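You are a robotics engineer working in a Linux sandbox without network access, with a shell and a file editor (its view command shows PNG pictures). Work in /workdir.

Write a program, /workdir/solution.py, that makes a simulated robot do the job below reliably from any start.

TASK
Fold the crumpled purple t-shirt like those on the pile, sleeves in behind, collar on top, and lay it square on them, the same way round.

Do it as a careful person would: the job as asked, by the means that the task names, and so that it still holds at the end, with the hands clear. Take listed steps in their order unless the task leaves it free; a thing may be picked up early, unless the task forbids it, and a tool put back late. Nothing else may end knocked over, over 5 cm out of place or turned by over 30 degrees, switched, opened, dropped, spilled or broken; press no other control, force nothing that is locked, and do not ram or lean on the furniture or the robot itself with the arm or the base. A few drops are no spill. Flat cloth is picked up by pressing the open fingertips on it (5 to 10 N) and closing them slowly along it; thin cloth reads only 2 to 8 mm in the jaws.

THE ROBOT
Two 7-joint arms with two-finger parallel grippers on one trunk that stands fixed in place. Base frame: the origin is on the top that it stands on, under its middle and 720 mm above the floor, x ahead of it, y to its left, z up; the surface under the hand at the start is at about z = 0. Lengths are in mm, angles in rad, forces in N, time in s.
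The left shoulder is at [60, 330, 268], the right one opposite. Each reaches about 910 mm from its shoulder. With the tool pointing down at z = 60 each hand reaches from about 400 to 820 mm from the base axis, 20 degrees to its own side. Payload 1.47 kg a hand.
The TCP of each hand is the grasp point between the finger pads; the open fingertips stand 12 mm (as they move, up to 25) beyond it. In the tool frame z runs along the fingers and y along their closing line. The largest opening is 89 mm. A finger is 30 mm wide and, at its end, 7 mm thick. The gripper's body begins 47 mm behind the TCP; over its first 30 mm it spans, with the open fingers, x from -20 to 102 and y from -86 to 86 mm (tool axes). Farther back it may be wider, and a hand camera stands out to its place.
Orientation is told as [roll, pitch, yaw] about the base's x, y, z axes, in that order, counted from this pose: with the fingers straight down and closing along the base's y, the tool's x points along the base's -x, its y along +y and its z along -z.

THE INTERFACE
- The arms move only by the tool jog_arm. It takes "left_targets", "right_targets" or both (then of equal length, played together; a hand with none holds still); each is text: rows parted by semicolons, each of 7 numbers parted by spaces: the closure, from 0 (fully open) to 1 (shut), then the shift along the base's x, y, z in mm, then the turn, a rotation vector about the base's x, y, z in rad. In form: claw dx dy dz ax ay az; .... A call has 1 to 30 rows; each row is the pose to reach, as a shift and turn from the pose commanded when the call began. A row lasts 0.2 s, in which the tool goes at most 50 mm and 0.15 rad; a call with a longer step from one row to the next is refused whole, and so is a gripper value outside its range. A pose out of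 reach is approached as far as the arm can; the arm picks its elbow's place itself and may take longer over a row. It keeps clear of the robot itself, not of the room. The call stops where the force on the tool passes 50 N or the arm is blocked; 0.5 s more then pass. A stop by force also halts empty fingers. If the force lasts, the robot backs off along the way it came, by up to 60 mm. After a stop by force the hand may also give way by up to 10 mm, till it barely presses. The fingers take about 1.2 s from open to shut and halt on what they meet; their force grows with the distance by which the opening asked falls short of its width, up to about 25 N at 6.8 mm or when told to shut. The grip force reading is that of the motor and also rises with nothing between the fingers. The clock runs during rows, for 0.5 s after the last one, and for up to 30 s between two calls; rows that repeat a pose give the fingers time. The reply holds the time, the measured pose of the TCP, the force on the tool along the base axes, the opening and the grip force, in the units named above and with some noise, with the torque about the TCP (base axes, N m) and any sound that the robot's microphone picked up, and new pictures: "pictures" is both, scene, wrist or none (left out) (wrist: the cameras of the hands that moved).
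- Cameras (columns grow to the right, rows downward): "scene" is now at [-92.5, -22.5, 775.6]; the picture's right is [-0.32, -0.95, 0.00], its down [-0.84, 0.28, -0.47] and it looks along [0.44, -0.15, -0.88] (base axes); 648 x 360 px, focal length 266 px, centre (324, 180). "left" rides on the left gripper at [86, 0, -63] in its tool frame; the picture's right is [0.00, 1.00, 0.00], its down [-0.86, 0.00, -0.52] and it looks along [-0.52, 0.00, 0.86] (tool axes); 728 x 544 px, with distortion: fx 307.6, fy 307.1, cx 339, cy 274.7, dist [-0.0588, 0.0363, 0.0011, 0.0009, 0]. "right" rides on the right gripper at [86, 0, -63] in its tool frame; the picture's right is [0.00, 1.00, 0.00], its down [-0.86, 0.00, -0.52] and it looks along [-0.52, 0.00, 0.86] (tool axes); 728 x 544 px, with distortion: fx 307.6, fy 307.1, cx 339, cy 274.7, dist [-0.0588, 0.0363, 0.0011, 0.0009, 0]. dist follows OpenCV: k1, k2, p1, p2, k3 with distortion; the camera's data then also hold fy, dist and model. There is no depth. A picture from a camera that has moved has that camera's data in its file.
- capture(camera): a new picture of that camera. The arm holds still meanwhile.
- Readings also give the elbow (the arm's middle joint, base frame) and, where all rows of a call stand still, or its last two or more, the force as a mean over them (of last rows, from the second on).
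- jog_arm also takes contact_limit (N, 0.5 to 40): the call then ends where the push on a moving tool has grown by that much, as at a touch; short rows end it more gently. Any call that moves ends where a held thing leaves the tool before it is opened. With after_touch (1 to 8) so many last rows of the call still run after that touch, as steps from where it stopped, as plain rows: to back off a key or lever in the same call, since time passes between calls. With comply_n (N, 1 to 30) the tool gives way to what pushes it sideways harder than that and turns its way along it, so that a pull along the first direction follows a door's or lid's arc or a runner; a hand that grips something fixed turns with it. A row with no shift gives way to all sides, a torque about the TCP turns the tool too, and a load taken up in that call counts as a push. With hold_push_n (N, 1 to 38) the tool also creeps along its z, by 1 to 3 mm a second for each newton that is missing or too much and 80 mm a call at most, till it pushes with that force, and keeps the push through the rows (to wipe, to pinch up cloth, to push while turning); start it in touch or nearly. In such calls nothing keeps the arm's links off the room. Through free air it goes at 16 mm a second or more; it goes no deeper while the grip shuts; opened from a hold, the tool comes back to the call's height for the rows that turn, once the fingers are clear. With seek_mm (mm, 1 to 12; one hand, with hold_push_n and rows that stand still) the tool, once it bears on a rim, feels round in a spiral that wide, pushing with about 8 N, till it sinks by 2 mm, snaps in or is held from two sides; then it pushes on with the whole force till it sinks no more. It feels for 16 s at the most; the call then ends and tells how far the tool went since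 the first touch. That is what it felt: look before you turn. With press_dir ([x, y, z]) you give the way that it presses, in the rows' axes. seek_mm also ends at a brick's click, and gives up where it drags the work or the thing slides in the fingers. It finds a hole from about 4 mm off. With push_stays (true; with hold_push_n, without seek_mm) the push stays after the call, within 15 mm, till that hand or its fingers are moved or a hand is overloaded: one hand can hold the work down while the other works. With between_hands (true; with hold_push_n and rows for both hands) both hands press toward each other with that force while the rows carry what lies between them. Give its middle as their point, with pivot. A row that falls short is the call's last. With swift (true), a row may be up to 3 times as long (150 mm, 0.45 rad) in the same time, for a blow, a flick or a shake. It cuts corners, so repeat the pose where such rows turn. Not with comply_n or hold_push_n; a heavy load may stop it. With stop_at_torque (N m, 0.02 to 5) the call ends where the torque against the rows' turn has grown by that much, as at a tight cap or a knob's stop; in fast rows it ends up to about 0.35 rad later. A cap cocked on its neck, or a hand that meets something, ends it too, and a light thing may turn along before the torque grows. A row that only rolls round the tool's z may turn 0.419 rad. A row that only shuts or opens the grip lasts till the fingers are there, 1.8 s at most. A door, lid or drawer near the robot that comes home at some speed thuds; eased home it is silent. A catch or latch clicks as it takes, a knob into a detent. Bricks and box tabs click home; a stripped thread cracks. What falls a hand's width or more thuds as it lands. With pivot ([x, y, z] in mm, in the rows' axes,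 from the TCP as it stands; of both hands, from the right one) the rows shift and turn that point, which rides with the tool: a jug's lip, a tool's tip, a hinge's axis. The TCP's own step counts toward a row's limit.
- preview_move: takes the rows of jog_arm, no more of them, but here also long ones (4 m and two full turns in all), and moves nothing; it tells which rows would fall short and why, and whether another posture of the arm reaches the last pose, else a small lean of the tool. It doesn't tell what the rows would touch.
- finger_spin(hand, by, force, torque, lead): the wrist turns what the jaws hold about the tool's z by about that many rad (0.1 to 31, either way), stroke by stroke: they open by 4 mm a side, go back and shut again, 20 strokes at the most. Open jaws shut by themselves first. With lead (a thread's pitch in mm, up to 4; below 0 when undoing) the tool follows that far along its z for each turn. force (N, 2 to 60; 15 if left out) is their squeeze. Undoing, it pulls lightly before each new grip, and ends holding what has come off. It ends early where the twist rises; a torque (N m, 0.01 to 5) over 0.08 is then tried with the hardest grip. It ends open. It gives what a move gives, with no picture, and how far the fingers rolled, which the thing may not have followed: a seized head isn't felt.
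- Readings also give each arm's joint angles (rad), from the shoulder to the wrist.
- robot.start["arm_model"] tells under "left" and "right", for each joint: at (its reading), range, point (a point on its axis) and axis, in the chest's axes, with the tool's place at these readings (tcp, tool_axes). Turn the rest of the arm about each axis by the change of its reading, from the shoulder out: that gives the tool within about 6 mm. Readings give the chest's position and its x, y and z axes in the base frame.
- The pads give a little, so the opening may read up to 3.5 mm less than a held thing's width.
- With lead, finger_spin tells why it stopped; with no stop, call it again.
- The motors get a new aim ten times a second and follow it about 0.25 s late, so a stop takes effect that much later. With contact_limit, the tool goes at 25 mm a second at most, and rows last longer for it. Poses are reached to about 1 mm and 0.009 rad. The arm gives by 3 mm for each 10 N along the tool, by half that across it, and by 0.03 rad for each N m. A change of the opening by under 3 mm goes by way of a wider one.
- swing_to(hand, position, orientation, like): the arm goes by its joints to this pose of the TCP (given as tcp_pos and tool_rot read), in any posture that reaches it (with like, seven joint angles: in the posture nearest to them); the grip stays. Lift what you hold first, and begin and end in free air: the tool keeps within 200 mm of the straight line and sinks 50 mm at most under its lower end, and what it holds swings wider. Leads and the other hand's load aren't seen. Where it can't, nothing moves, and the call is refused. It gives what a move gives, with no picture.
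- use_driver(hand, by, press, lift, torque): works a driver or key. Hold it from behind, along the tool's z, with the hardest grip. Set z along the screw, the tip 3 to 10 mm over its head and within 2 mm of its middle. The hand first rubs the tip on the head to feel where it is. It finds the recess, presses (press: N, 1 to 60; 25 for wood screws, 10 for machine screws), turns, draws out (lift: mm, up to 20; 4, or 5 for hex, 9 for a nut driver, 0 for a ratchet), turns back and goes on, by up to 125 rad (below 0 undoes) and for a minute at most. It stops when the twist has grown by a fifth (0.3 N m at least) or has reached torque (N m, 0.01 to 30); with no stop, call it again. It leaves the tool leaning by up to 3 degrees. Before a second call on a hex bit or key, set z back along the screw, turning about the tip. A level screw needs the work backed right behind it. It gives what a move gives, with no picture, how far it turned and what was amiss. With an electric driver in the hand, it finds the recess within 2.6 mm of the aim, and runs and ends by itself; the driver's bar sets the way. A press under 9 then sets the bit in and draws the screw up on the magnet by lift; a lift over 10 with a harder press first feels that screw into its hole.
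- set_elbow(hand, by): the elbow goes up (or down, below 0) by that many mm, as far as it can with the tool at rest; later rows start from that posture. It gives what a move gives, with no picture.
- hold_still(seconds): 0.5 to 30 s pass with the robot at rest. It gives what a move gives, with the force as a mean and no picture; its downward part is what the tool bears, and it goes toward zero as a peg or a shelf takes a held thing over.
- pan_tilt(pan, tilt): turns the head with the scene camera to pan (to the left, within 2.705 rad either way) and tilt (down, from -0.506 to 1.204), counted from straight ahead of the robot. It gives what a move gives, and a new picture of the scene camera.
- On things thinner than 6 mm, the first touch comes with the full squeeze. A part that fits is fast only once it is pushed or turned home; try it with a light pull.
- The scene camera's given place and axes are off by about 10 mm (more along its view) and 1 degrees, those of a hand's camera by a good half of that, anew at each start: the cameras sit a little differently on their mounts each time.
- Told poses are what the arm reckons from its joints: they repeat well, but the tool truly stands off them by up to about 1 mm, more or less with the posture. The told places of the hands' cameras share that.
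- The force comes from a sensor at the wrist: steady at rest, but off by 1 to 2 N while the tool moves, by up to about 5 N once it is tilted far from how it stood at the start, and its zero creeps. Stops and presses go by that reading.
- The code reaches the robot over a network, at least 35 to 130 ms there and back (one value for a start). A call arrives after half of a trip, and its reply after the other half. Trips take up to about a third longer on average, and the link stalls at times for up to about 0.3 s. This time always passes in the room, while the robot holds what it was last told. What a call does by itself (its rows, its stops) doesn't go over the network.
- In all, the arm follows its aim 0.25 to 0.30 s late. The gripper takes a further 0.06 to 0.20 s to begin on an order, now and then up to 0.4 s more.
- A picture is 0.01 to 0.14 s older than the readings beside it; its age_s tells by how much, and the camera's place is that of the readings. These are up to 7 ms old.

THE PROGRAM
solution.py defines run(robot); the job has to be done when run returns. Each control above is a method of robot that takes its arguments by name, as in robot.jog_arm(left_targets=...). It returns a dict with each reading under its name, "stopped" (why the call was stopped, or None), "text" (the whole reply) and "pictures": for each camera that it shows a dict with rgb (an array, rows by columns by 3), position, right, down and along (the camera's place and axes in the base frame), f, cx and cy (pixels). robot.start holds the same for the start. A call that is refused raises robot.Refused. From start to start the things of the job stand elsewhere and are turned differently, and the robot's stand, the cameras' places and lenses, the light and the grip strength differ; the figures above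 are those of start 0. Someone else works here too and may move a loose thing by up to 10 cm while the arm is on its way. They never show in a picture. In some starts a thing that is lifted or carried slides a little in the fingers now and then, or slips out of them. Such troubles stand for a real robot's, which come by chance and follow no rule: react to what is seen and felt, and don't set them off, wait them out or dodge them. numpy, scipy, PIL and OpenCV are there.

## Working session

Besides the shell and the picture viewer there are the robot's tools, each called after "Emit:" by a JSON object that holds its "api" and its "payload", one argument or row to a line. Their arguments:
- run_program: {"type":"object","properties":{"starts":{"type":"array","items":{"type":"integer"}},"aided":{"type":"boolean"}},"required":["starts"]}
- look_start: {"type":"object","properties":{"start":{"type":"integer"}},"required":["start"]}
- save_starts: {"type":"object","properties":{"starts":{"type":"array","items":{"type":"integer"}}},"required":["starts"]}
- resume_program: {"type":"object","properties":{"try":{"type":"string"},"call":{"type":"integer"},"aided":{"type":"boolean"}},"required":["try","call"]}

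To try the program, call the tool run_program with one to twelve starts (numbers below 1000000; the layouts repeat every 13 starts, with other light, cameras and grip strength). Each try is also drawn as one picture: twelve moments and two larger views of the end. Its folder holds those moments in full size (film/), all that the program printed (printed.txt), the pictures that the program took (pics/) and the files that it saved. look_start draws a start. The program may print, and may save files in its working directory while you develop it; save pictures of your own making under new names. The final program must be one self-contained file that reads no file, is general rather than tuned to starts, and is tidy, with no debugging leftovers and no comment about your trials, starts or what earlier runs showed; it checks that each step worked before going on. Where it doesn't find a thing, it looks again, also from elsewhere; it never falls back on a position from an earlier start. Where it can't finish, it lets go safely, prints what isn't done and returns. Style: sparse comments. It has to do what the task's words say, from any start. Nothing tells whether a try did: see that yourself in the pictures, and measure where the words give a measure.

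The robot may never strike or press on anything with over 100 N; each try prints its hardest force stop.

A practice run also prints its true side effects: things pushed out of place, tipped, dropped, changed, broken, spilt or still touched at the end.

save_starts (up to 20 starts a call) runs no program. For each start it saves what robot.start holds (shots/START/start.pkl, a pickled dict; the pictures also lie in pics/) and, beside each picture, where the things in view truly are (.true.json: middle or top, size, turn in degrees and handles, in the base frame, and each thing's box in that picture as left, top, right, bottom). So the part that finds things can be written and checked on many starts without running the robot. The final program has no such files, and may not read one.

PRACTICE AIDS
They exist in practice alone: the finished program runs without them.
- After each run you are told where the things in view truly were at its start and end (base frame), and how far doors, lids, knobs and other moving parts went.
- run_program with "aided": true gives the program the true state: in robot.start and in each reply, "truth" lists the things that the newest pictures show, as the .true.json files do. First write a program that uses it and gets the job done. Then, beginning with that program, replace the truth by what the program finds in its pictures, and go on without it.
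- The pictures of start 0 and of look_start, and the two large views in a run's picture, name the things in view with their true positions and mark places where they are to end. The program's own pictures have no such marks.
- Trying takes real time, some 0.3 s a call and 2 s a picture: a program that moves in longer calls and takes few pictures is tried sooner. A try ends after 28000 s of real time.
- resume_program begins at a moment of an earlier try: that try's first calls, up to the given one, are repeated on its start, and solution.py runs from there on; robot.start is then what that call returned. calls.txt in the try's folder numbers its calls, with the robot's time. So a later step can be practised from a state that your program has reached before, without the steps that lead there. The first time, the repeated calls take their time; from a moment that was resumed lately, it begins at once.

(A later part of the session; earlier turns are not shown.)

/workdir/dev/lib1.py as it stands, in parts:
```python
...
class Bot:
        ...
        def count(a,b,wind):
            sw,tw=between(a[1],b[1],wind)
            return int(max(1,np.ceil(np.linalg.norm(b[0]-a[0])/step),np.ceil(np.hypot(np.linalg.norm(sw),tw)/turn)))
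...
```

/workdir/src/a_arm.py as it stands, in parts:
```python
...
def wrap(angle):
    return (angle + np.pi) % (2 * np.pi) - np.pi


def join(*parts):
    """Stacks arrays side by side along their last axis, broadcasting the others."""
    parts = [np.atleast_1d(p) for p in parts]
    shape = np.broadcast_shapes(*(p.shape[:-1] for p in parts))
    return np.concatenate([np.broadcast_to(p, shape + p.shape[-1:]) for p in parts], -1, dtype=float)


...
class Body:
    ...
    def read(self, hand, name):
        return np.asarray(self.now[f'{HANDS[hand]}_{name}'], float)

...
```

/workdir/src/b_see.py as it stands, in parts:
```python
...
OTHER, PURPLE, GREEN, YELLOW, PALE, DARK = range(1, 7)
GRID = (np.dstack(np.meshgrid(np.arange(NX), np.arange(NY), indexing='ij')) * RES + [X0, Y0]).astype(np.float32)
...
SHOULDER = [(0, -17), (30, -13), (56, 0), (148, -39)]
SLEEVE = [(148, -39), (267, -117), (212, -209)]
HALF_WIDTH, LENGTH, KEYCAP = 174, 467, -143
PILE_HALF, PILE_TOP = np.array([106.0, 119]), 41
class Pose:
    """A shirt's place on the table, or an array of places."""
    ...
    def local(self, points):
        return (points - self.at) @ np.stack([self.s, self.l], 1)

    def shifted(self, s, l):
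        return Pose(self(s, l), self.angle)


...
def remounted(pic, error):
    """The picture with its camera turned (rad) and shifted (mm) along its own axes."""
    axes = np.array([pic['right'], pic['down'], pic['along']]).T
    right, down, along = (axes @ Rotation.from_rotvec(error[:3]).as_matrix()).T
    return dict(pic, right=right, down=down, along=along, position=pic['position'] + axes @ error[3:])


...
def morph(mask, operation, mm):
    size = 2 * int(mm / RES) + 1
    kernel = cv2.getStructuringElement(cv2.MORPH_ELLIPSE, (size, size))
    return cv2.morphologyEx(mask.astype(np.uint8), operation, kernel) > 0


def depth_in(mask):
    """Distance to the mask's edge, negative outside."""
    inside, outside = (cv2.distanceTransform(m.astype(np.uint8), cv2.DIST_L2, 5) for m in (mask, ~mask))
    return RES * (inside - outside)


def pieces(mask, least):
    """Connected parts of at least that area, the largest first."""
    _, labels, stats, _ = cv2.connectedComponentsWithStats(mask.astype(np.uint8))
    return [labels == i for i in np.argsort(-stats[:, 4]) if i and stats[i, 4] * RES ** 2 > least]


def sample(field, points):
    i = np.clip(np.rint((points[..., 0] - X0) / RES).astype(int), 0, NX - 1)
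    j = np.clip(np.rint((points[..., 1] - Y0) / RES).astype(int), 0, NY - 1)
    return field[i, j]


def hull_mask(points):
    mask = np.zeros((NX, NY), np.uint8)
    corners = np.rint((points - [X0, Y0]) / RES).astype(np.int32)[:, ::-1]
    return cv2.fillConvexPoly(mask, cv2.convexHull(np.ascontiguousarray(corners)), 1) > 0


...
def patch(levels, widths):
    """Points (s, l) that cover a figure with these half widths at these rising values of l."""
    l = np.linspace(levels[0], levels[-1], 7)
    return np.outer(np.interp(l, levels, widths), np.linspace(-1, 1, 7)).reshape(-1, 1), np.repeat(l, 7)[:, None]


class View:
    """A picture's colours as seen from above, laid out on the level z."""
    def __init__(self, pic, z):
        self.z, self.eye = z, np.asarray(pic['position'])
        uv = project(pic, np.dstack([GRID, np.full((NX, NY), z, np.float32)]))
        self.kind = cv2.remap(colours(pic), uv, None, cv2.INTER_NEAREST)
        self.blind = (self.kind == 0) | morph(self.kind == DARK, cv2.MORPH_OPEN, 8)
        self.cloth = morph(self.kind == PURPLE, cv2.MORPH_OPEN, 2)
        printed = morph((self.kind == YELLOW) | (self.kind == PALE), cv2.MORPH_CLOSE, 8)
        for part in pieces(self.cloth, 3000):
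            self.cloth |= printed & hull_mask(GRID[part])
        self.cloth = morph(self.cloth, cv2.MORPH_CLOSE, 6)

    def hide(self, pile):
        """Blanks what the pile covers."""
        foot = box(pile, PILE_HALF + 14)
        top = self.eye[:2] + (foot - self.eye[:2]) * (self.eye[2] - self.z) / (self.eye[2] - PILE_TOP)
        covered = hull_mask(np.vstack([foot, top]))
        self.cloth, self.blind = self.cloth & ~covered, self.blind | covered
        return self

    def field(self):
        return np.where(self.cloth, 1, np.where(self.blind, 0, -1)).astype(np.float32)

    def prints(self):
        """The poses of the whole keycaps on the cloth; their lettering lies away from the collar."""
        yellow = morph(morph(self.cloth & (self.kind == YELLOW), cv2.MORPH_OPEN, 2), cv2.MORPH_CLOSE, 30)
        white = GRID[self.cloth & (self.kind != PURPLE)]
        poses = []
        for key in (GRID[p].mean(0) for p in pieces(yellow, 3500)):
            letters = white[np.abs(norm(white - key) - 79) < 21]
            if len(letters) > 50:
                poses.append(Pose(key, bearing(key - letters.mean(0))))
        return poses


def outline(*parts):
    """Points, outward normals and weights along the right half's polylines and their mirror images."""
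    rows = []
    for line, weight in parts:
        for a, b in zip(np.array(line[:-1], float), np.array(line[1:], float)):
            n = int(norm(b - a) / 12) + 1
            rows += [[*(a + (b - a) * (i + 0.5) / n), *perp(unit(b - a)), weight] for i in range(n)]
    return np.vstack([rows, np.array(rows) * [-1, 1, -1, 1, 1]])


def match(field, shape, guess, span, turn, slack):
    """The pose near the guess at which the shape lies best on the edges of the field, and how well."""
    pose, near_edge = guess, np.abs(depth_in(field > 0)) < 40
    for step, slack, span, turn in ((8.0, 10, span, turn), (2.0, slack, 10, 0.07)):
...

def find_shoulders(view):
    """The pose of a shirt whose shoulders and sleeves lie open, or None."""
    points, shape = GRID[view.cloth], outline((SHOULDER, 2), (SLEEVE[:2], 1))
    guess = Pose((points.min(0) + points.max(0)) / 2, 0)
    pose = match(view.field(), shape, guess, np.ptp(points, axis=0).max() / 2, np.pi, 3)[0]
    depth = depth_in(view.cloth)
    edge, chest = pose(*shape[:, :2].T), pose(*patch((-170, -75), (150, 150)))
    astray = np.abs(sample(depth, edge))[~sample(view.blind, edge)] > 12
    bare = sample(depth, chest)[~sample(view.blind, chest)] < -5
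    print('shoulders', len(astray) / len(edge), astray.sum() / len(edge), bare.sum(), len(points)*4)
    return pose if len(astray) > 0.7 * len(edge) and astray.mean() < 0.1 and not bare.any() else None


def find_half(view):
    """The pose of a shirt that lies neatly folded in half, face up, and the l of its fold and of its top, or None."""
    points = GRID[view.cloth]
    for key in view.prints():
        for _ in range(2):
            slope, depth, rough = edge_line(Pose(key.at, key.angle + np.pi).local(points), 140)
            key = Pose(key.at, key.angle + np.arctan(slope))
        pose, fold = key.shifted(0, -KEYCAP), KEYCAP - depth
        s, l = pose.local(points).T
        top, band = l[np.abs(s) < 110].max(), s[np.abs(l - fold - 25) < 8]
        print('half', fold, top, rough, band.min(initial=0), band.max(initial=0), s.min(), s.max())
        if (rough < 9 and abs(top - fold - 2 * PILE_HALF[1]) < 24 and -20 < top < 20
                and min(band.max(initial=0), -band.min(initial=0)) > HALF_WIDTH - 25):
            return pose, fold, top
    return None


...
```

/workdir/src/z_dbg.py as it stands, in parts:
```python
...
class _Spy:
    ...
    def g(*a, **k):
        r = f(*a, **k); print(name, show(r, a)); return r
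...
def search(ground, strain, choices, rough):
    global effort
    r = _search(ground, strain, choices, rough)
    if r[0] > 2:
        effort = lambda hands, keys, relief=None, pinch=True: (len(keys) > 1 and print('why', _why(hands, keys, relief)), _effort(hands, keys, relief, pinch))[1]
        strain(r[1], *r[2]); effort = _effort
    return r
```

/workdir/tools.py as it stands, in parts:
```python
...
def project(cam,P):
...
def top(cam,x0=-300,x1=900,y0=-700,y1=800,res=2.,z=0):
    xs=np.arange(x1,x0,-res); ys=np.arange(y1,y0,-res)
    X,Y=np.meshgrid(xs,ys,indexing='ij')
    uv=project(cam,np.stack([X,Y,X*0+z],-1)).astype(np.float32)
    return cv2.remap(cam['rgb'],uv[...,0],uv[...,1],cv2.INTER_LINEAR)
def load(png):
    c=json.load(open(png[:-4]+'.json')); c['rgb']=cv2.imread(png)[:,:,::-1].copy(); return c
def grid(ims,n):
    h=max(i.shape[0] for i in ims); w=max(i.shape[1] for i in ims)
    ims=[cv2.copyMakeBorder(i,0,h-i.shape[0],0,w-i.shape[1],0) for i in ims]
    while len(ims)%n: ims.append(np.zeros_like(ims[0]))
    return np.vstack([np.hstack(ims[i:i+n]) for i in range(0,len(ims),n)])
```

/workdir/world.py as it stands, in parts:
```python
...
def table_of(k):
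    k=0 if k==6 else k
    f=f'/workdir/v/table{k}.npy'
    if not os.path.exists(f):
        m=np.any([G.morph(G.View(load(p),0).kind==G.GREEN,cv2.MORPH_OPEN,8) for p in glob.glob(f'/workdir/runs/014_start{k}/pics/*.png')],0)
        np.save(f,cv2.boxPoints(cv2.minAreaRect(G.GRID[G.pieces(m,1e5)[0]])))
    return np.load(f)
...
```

View /workdir/v/a.png

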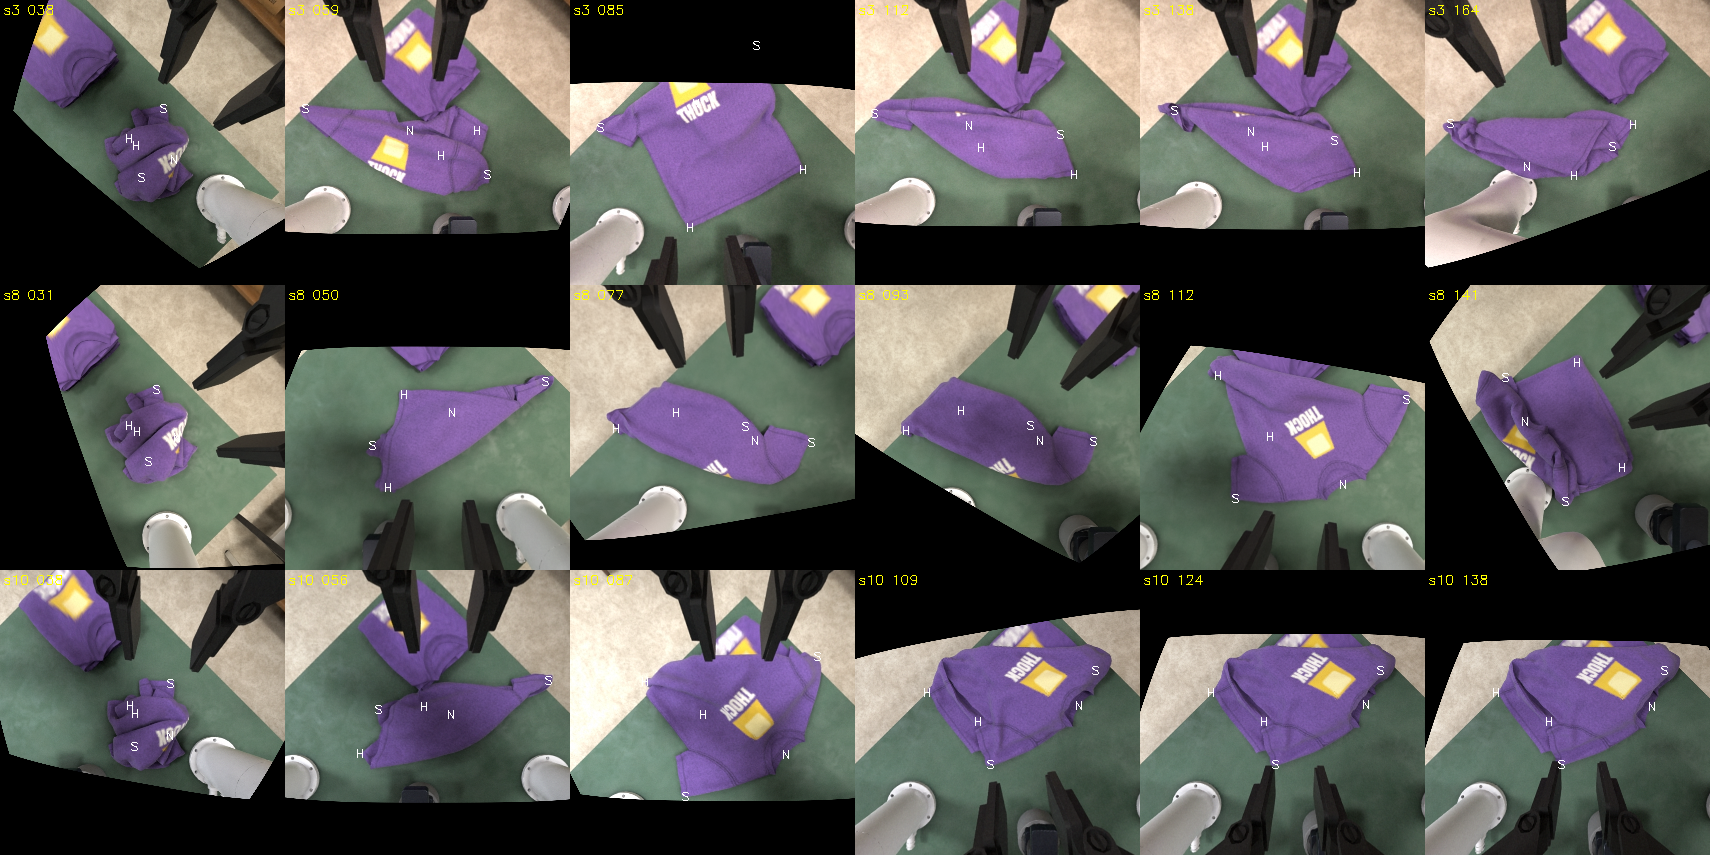

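View /workdir/v/c.png

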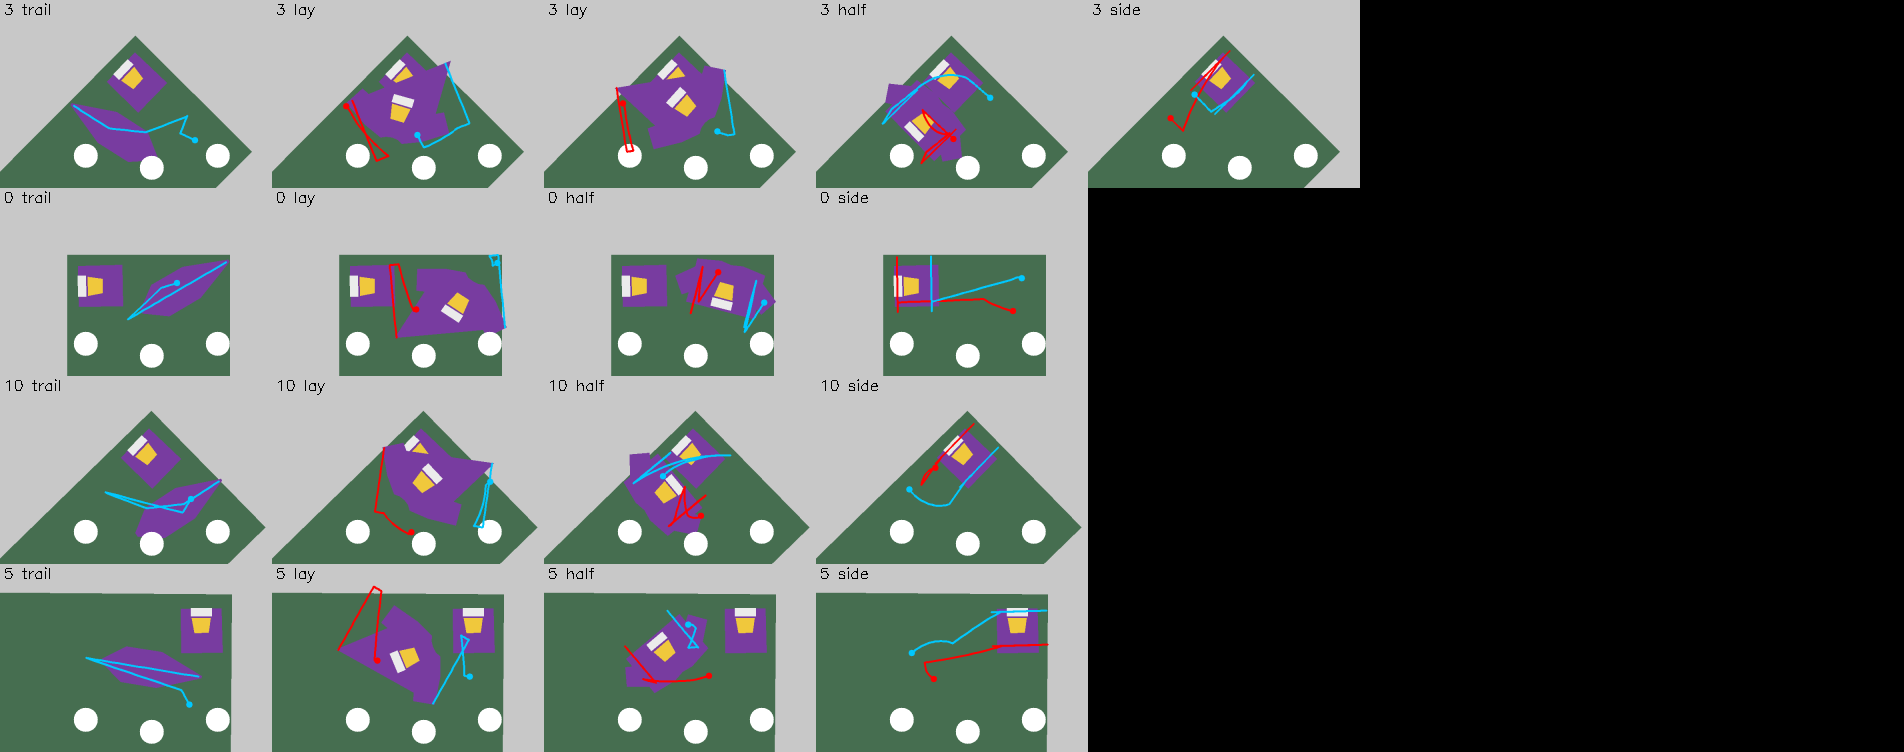

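```bash
cd /workdir && cp -r src src_015 && cat > mkset.py <<'E'
import sys,re,glob,pickle,os
from tools import *
# mkset.py run: (file, truth corners, neck, pile, mount errors) of each round's picture
S=pickle.load(open('set.pkl','rb')) if os.path.exists('set.pkl') else {}
for d in sorted(glob.glob(f'runs/{sys.argv[1]}_start*')):
    T=open(d+'/log.txt').read(); m=re.search(r'mount_errors \[\[(.*?)\]\n \[(.*?)\]\]',T)
    if not m: continue
    err=np.array([[float(x) for x in g.split()] for g in m.groups()])/[57,57,57,1,1,1]
    pics=sorted(glob.glob(d+'/pics/*.png')); nums=[int(p.split('/')[-1][:3]) for p in pics if 'scene' not in p]; caps=[x for x in nums if nums.count(x)==1]
    last=prev=None; first=True
    for l in T.split('\n'):
        if '>> taken' in l: n=caps.pop(0)
        m=re.search(r"own_corners': (\[\[.*?\]\]).*neck': (\[.*?\])",l)
        if m: cs=np.array(eval(m.group(1))); neck=np.array(eval(m.group(2)))
        m=re.match(r'   truth pile (\[.*\]) (.*)',l)
        if m and eval(m.group(1))[2]>20: pile=(*eval(m.group(1))[:2],float(m.group(2)))
        if re.match('shoulders|half|VIEW',l) and n!=last:
            last=n; f=[p for p in pics if int(p.split('/')[-1][:3])==n][-1]
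            if prev is None or np.abs(cs-prev).max()>8: S[f]=(cs,neck,pile,err[int('right' in f)])
            prev=cs
pickle.dump(S,open('set.pkl','wb')); print(len(S))
E
python mkset.py 015; python - <<'E'
p='/workdir/src/b_see.py'; s=open(p).read()
old=s[s.index("def find_shoulders"):s.index("def find_half")]
new='''def astray(view, points):
    """The share of these points that are not seen on the cloth's outline; unseen ones count a third."""
    return np.where(sample(view.blind, points), 0.3, np.abs(sample(view.depth, points)) > 11).mean()


def covers(view, points):
    return ((sample(view.depth, points) > -4) | sample(view.blind, points)).all()


def match_anywhere(view, shape):
    points = GRID[view.cloth]
    guess = Pose((points.min(0) + points.max(0)) / 2, 0)
    return match(view.field(), shape, guess, np.ptp(points, axis=0).max() / 2, np.pi, 3)[0]


def find_shoulders(view):
    """The pose of a shirt whose shoulders and at least one sleeve lie open, or None."""
    pose = match_anywhere(view, outline((SHOULDER, 2), (SLEEVE[:2], 1), (SLEEVE[1:], 0.5)))
    sleeves = np.split(pose(*outline((SLEEVE, 1))[:, :2].T), 2)
    print('  sh', astray(view, pose(*outline((SHOULDER, 1))[:, :2].T)), [astray(view, s) for s in sleeves], covers(view, pose(*patch((-150, -75), (130, 130)))))
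    if (astray(view, pose(*outline((SHOULDER, 1))[:, :2].T)) < 0.12 and min(astray(view, s) for s in sleeves) < 0.3
            and covers(view, pose(*patch((-150, -75), (130, 130))))):
        return pose
    return None


def find_hem(view):
    """The pose of a shirt whose lower half lies open, or None."""
    shape = outline(([(HALF_WIDTH, 200), (HALF_WIDTH, 0), (0, 0)], 1))
    pose = match_anywhere(view, shape)
    print('  hem', astray(view, pose(*shape[:, :2].T)), covers(view, pose(*patch((20, 270), (150, 150)))))
    if astray(view, pose(*shape[:, :2].T)) < 0.17 and covers(view, pose(*patch((20, 270), (150, 150)))):
        return pose.shifted(0, LENGTH)
    return None


def find_face(view):
    """The pose of a shirt that lies face up and open from side to side at the waist, or None."""
    sides = outline(([(HALF_WIDTH, WAIST + 10), (HALF_WIDTH, WAIST - 40)], 2),
                    ([(HALF_WIDTH, WAIST - 40), (HALF_WIDTH, WAIST - 170)], 1))
    for word in view.words():
        fit = match(view.field(), sides - [0, LETTERS, 0, 0, 0], word, 16, 0.1, 3)[0]
        pose = fit.shifted(0, fit.local(word.at)[1] - LETTERS)
        print('  face', astray(view, pose(*sides[sides[:, 4] > 1, :2].T)), covers(view, pose(*patch((WAIST - 60, WAIST + 30), (150, 150)))), fit.local(word.at), np.degrees(fit.angle-word.angle))
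        if (astray(view, pose(*sides[sides[:, 4] > 1, :2].T)) < 0.21
                and covers(view, pose(*patch((WAIST - 60, WAIST + 30), (150, 150))))):
            return pose
    return None


'''
s=s.replace(old,new)
s=s.replace("HALF_WIDTH, LENGTH, KEYCAP = 174, 467, -143","HALF_WIDTH, LENGTH, KEYCAP, LETTERS, WAIST = 174, 467, -143, -222, -241")
s=s.replace('''        self.cloth = morph(self.cloth, cv2.MORPH_CLOSE, 6)

    def hide(self, pile):
        """Blanks what the pile covers."""
''','''        self.cloth = morph(self.cloth, cv2.MORPH_CLOSE, 6)
        self.yellow = morph(morph(self.cloth & (self.kind == YELLOW), cv2.MORPH_OPEN, 2), cv2.MORPH_CLOSE, 30)
        self.white = self.cloth & (self.kind == PALE) & ~morph(self.yellow, cv2.MORPH_DILATE, 4)

    def single_out(self, pile, table):
        """Keeps only the shirt, and blanks what the pile covers and what lies beyond the table."""
''')
s=s.replace('''        self.cloth, self.blind = self.cloth & ~covered, self.blind | covered
        return self
''','''        parts = pieces(self.cloth & (depth_in(table) > -80), 6000)
        shirt = max(parts, key=lambda part: (part & ~covered).sum(), default=self.cloth) & ~covered
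        self.cloth = np.any([shirt & False] + pieces(shirt, 1500), 0)
        self.blind = self.blind | covered | ~(table | self.cloth)
        self.depth = depth_in(self.cloth)
''')
s=s.replace('''        yellow = morph(morph(self.cloth & (self.kind == YELLOW), cv2.MORPH_OPEN, 2), cv2.MORPH_CLOSE, 30)
        white = GRID''','''        white = GRID''').replace("pieces(yellow, 3500)","pieces(self.yellow, 3500)")
s=s.replace('''        return poses

''','''        return poses

    def words(self):
        """The poses of the whole words on the cloth; the keycap lies toward the collar."""
        poses = []
        for part in pieces(morph(self.white, cv2.MORPH_CLOSE, 8), 2000):
            centre, size, angle = cv2.minAreaRect(GRID[part])
            for turn in range(4):
                pose = Pose(centre, np.radians(angle + 90 * turn))
                if (28 < size[turn % 2] < 62 and 100 < size[1 - turn % 2] < 160
                        and sample(self.yellow, pose(*patch((38, 52), (30, 30)))).mean() > 0.5):
                    poses.append(pose)
                    print('  word', size)
        return poses

''',1)
open(p,'w').write(s)
E
cat > trec.py <<'E'
import sys,pickle,builtins,time
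from tools import load,top,grid
from world import table_of
exec(''.join(open(f'src/{n}.py').read() for n in ('a_arm','b_see')))
np.set_printoptions(precision=2,suppress=True,linewidth=200)
S=pickle.load(open('set.pkl','rb')); part=int(sys.argv[1]); R={}
log=[]
def print(*a): log.append(' '.join(f'{x:.2f}' if isinstance(x,float) else str(np.round(x,2)) if not isinstance(x,str) else x for x in a))
for i,(f,(cs,neck,pile,err)) in enumerate(S.items()):
    if i%2!=part or (len(sys.argv)>2 and sys.argv[2] not in f): continue
    k=int(f.split('start')[1].split('/')[0])%13
    v=View(remounted(load(f),err),6); v.single_out(Pose(pile[:2],np.radians(pile[2]+90)),hull_mask(table_of(k)))
    log.clear(); r={}
    if v.cloth.sum()>500:
        for n,fn in (('face',find_face),('hem',find_hem),('sh',find_shoulders)):
            p=fn(v); r[n]=p and (p.at,p.angle)
    R[f]=(r,list(log))
pickle.dump(R,open(f'/tmp/rec{part}.pkl','wb'))
E
cat > trec2.py <<'E'
import sys,pickle
from tools import *
S=pickle.load(open('set.pkl','rb')); R={}
for p in (0,1): R.update(pickle.load(open(f'/tmp/rec{p}.pkl','rb')))
G={'face':[],'hem':[],'sh':[],'none':[]}
for f,(cs,neck,pile,err) in S.items():
    if f not in R: continue
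    r,log=R[f]; kind=next((n for n in r if r[n]),'none')
    c=cs[:,:2].mean(0); Q=370; res=4.0
    im=top(load(f),c[0]-Q,c[0]+Q,c[1]-Q,c[1]+Q,res,6)[:,:,::-1].copy()
    px=lambda p:(int((c[1]+Q-p[1])/res),int((c[0]+Q-p[0])/res))
    for n,(s,l),col in (('face',(153,-241),(0,255,0)),('hem',(150,-450),(0,0,255)),('sh',(130,-52),(255,255,0))):
        if r.get(n):
            at,a=r[n]; L=np.array([np.cos(a),np.sin(a)]); Sv=np.array([L[1],-L[0]])
            for m in (1,-1): cv2.circle(im,px(at+m*s*Sv+l*L),3,col,-1)
    name=f.split('/')[1][:3][1:]+'s'+f.split('start')[1].split('/')[0]+' '+f.split('/')[-1][:3]
    cv2.putText(im,name,(3,12),0,0.4,(0,255,255),1); G[kind].append(im)
    if len(sys.argv)>1 and any(a in name for a in sys.argv[1:]): print(name,'|'.join(log))
print({k:len(v) for k,v in G.items()})
cv2.imwrite('v/a.png',grid(G['face']+G['hem']+G['sh'],10)); cv2.imwrite('v/b.png',grid(G['none'],12))
E
time (python trec.py 0 & python trec.py 1; wait); python trec2.py
```

```text
162Traceback (most recent call last):
    return bound(*args, **kwds)
numpy._core._exceptions._UFuncOutputCastingError: Cannot cast ufunc 'multiply' output from dtype('float64') to dtype('bool') with casting rule 'same_kind'

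During handling of the above exception, another exception occurred:

Traceback (most recent call last):
  File "/workdir/trec.py", line 16, in <module>
    p=fn(v); r[n]=p and (p.at,p.angle)
  File "<string>", line 559, in find_hem
  File "/workdir/trec.py", line 8, in print
    def print(*a): log.append(' '.join(f'{x:.2f}' if isinstance(x,float) else str(np.round(x,2)) if not isinstance(x,str) else x for x in a))
                              ~~~~~~~~^^^^^^^^^^^^^^^^^^^^^^^^^^^^^^^^^^^^^^^^^^^^^^^^^^^^^^^^^^^^^^^^^^^^^^^^^^^^^^^^^^^^^^^^^^^^^^^^^^^^^^
  File "/workdir/trec.py", line 8, in <genexpr>
    def print(*a): log.append(' '.join(f'{x:.2f}' if isinstance(x,float) else str(np.round(x,2)) if not isinstance(x,str) else x for x in a))
                                                                                  ~~~~~~~~^^^^^
numpy._core._exceptions._UFuncOutputCastingError: Cannot cast ufunc 'multiply' output from dtype('float64') to dtype('bool') with casting rule 'same_kind'
Traceback (most recent call last):
numpy._core._exceptions._UFuncOutputCastingError: Cannot cast ufunc 'multiply' output from dtype('float64') to dtype('bool') with casting rule 'same_kind'

During handling of the above exception, another exception occurred:

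Traceback (most recent call last):
  File "/workdir/trec.py", line 16, in <module>
    p=fn(v); r[n]=p and (p.at,p.angle)
  File "<string>", line 559, in find_hem
  File "/workdir/trec.py", line 8, in print
    def print(*a): log.append(' '.join(f'{x:.2f}' if isinstance(x,float) else str(np.round(x,2)) if not isinstance(x,str) else x for x in a))
                              ~~~~~~~~^^^^^^^^^^^^^^^^^^^^^^^^^^^^^^^^^^^^^^^^^^^^^^^^^^^^^^^^^^^^^^^^^^^^^^^^^^^^^^^^^^^^^^^^^^^^^^^^^^^^^^
  File "/workdir/trec.py", line 8, in <genexpr>
    def print(*a): log.append(' '.join(f'{x:.2f}' if isinstance(x,float) else str(np.round(x,2)) if not isinstance(x,str) else x for x in a))
                                                                                  ~~~~~~~~^^^^^
numpy._core._exceptions._UFuncOutputCastingError: Cannot cast ufunc 'multiply' output from dtype('float64') to dtype('bool') with casting rule 'same_kind'

real	0m1.444s
user	0m2.133s
sys	0m0.258s
Traceback (most recent call last):
  File "/workdir/trec2.py", line 4, in <module>
    for p in (0,1): R.update(pickle.load(open(f'/tmp/rec{p}.pkl','rb')))
                                         ~~~~^^^^^^^^^^^^^^^^^^^^^^^^^
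FileNotFoundError: [Errno 2] No such file or directory: '/tmp/rec0.pkl'
```

```bash
cd /workdir && sed -i "s/str(np.round(x,2)) if/str(np.round(np.array(x,float),2)) if/" trec.py && time (python trec.py 0 2>&1 | tail -3 & python trec.py 1 2>&1 | tail -3; wait); python trec2.py 2>&1 | tail -3
```

```text
{'face': 1, 'hem': 10, 'sh': 19, 'none': 132}
real	1m10.237s
user	2m17.108s
sys	0m1.256s
```

View /workdir/v/a.png

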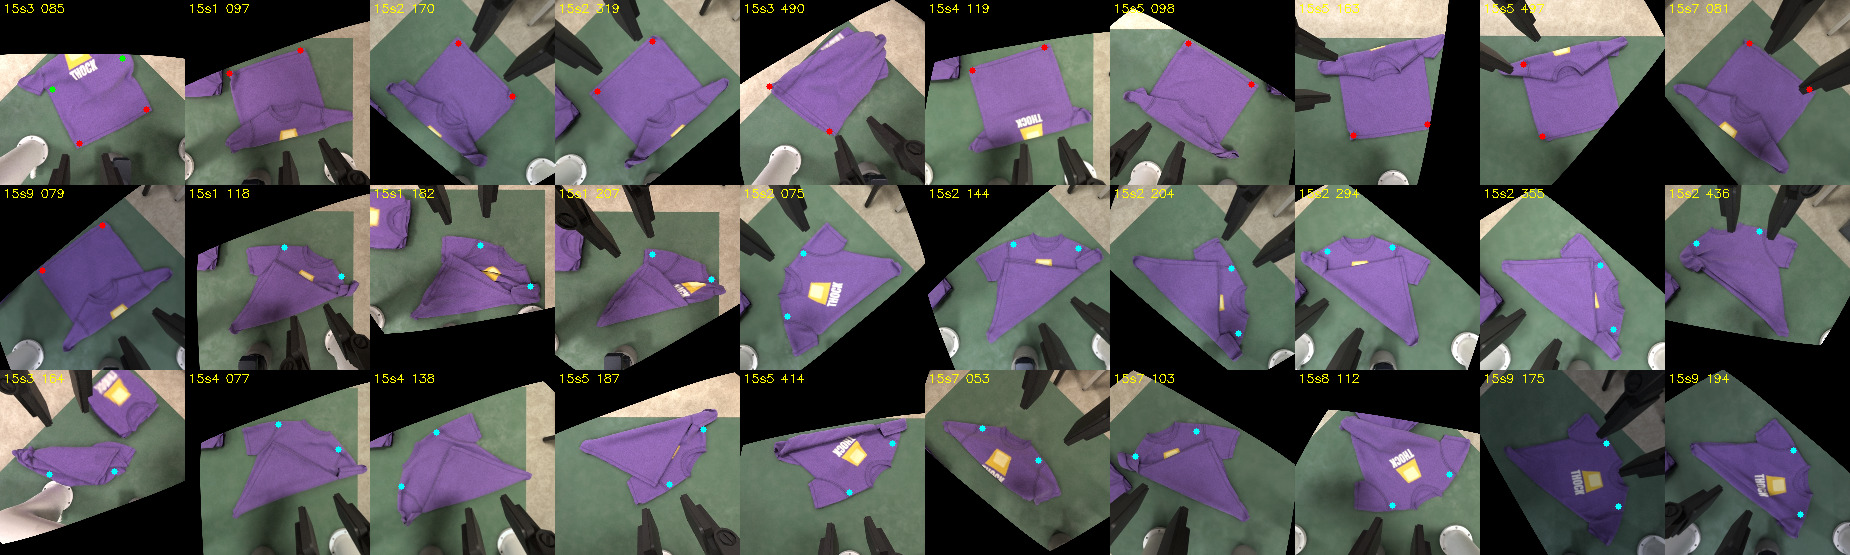

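View /workdir/v/b.png

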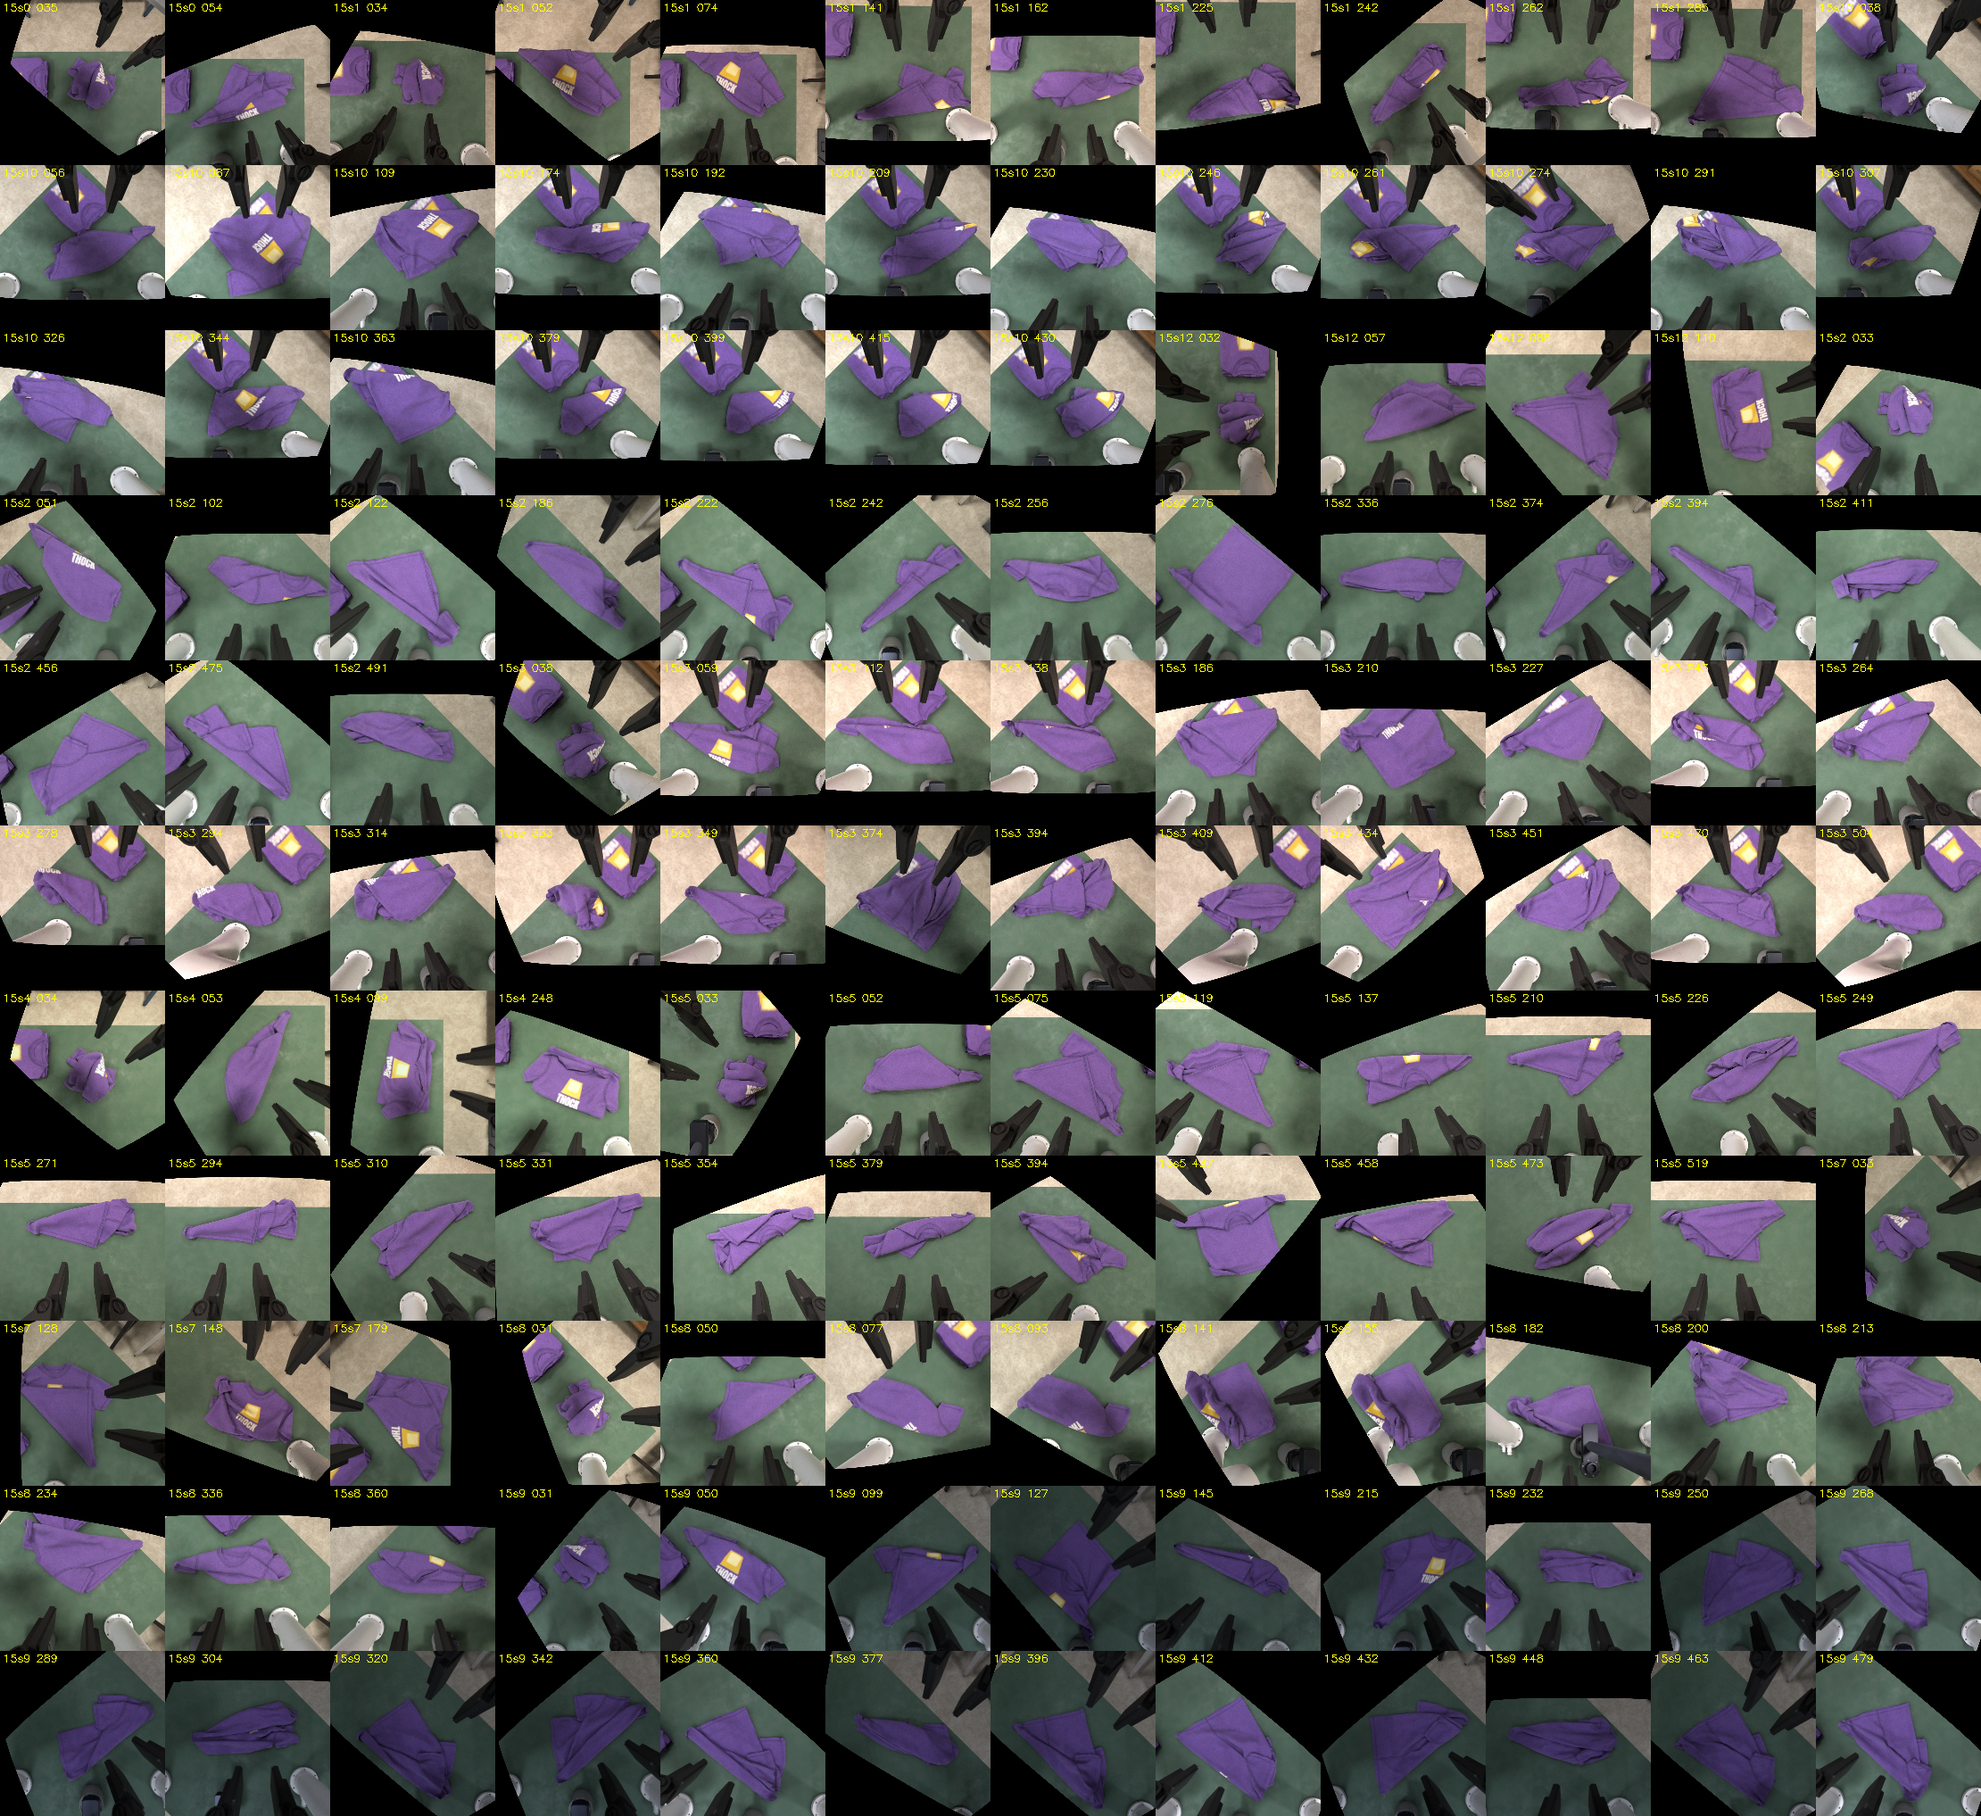

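```bash
cd /workdir && python trec2.py "s3 490" "s5 427" "s1 207" "s3 164" "s2 276" "s12 088" "s5 075" "s5 119" "s7 128" "s10 087" "s5 437" "s4 119" "s3 085" "s2 170" "s2 144" "s2 204" "s1 097" "s4 077" "s9 175" "s7 103" "s2 075" "s9 099" "s5 163" "s7 053"| cut -c1-220
```

```text
15s1 097   hem 0.04 1.0|  sh 0.30 [0.81 0.71] 0.0
15s1 207   hem 0.36 0.0|  sh 0.03 [0.21 0.84] 1.0
15s10 087   hem 0.38 0.0|  sh 0.20 [0.   0.38] 1.0
15s12 088   hem 0.39 0.0|  sh 0.17 [0.52 0.04] 1.0
15s2 075   hem 0.41 0.0|  sh 0.00 [0.   0.19] 1.0
15s2 144   hem 0.41 0.0|  sh 0.00 [0.71 0.05] 1.0
15s2 170   hem 0.00 1.0|  sh 0.20 [0.9  0.76] 0.0
15s2 204   hem 0.39 0.0|  sh 0.00 [0.43 0.14] 1.0
15s2 276   hem 0.17 1.0|  sh 0.30 [0.76 0.3 ] 1.0
15s3 085   word [ 49.96 111.14]|  face 0.15 1.0 [-10.98  24.56] 1.72|  hem 0.02 1.0|  sh 0.20 [0.95 0.9 ] 1.0
15s3 164   hem 0.42 0.0|  sh 0.00 [0.24 0.79] 1.0
15s3 490   hem 0.15 1.0|  sh 0.20 [0.3  0.84] 0.0
15s4 077   hem 0.38 0.0|  sh 0.00 [0.49 0.  ] 1.0
15s4 119   word [ 42.8  107.18]|  face 0.50 1.0 [ 8.58 24.54] 4.01|  hem 0.00 1.0|  sh 0.16 [0.71 0.3 ] 0.0
15s5 075   hem 0.33 0.0|  sh 0.23 [0.81 0.38] 1.0
15s5 119   hem 0.33 0.0|  sh 0.20 [0.05 0.78] 0.0
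15s5 163   hem 0.03 1.0|  sh 0.26 [0.86 0.3 ] 1.0
15s5 437   hem 0.22 1.0|  sh 0.14 [0.71 0.82] 0.0
15s7 053   hem 0.44 0.0|  sh 0.00 [0.14 0.57] 1.0
15s7 103   word [102.08  41.69]|  face 0.79 1.0 [-33.34   6.95] 5.54|  hem 0.30 0.0|  sh 0.07 [0.   0.32] 1.0
15s7 128   hem 0.34 0.0|  sh 0.00 [0.07 0.3 ] 0.0
15s9 099   hem 0.36 0.0|  sh 0.03 [0.76 0.97] 0.0
15s9 175   hem 0.40 0.0|  sh 0.03 [0.24 0.38] 1.0
{'face': 1, 'hem': 10, 'sh': 19, 'none': 132}
```

```bash
cd /workdir && cat > t2.py <<'E'
import sys,pickle
from tools import load,top,grid
from world import table_of
exec(''.join(open(f'src/{n}.py').read() for n in ('a_arm','b_see')))
np.set_printoptions(precision=1,suppress=True,linewidth=200)
S=pickle.load(open('set.pkl','rb')); ims=[]
pal=np.array([[0,0,0],[128,128,128],[160,60,120],[60,120,60],[0,220,255],[255,255,255],[30,30,30]],np.uint8)
for key in ('start4/pics/119','start3/pics/085','start2/pics/075','start9/pics/175','start8/pics/112','start9/pics/194'):
    f=[f for f in S if key in f][0]; cs,neck,pile,err=S[f]; k=int(f.split('start')[1].split('/')[0])%13
    pic=remounted(load(f),err); v=View(pic,6); v.single_out(Pose(pile[:2],np.radians(pile[2]+90)),hull_mask(table_of(k)))
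    p=find_hem(v) or find_shoulders(v)
    g=p(*np.meshgrid(np.arange(-100,100,.7),np.arange(-80,-280,-.7)))
    ims.append(np.vstack([cv2.remap(pic['rgb'][:,:,::-1].copy(),project(pic,join(g,6)),None,1),pal[sample(v.kind,g)]]))
    print(key,[(p.local(w.at),np.degrees(wrap(w.angle-p.angle))) for w in v.words()+v.prints()])
cv2.imwrite('v/a.png',grid(ims,6))
E
python t2.py | grep -v '^  '
```

```text
start4/pics/119 [(array([   0.8, -190.1]), np.float64(-2.1245995082302085)), (array([   1.9, -143.8]), np.float64(0.9810531284536023))]
start3/pics/085 [(array([  -3.4, -196.3]), np.float64(-4.634284275381086))]
start2/pics/075 [(array([  -2.9, -149. ]), np.float64(7.744734105511892))]
start9/pics/175 [(array([  -1.5, -133.4]), np.float64(-4.849064752091127))]
start8/pics/112 [(array([   2.8, -143.6]), np.float64(4.418116333906422))]
start9/pics/194 [(array([ -81.5, -774.7]), np.float64(35.66358761071849)), (array([   1.3, -141.3]), np.float64(-8.083618677081123))]
```

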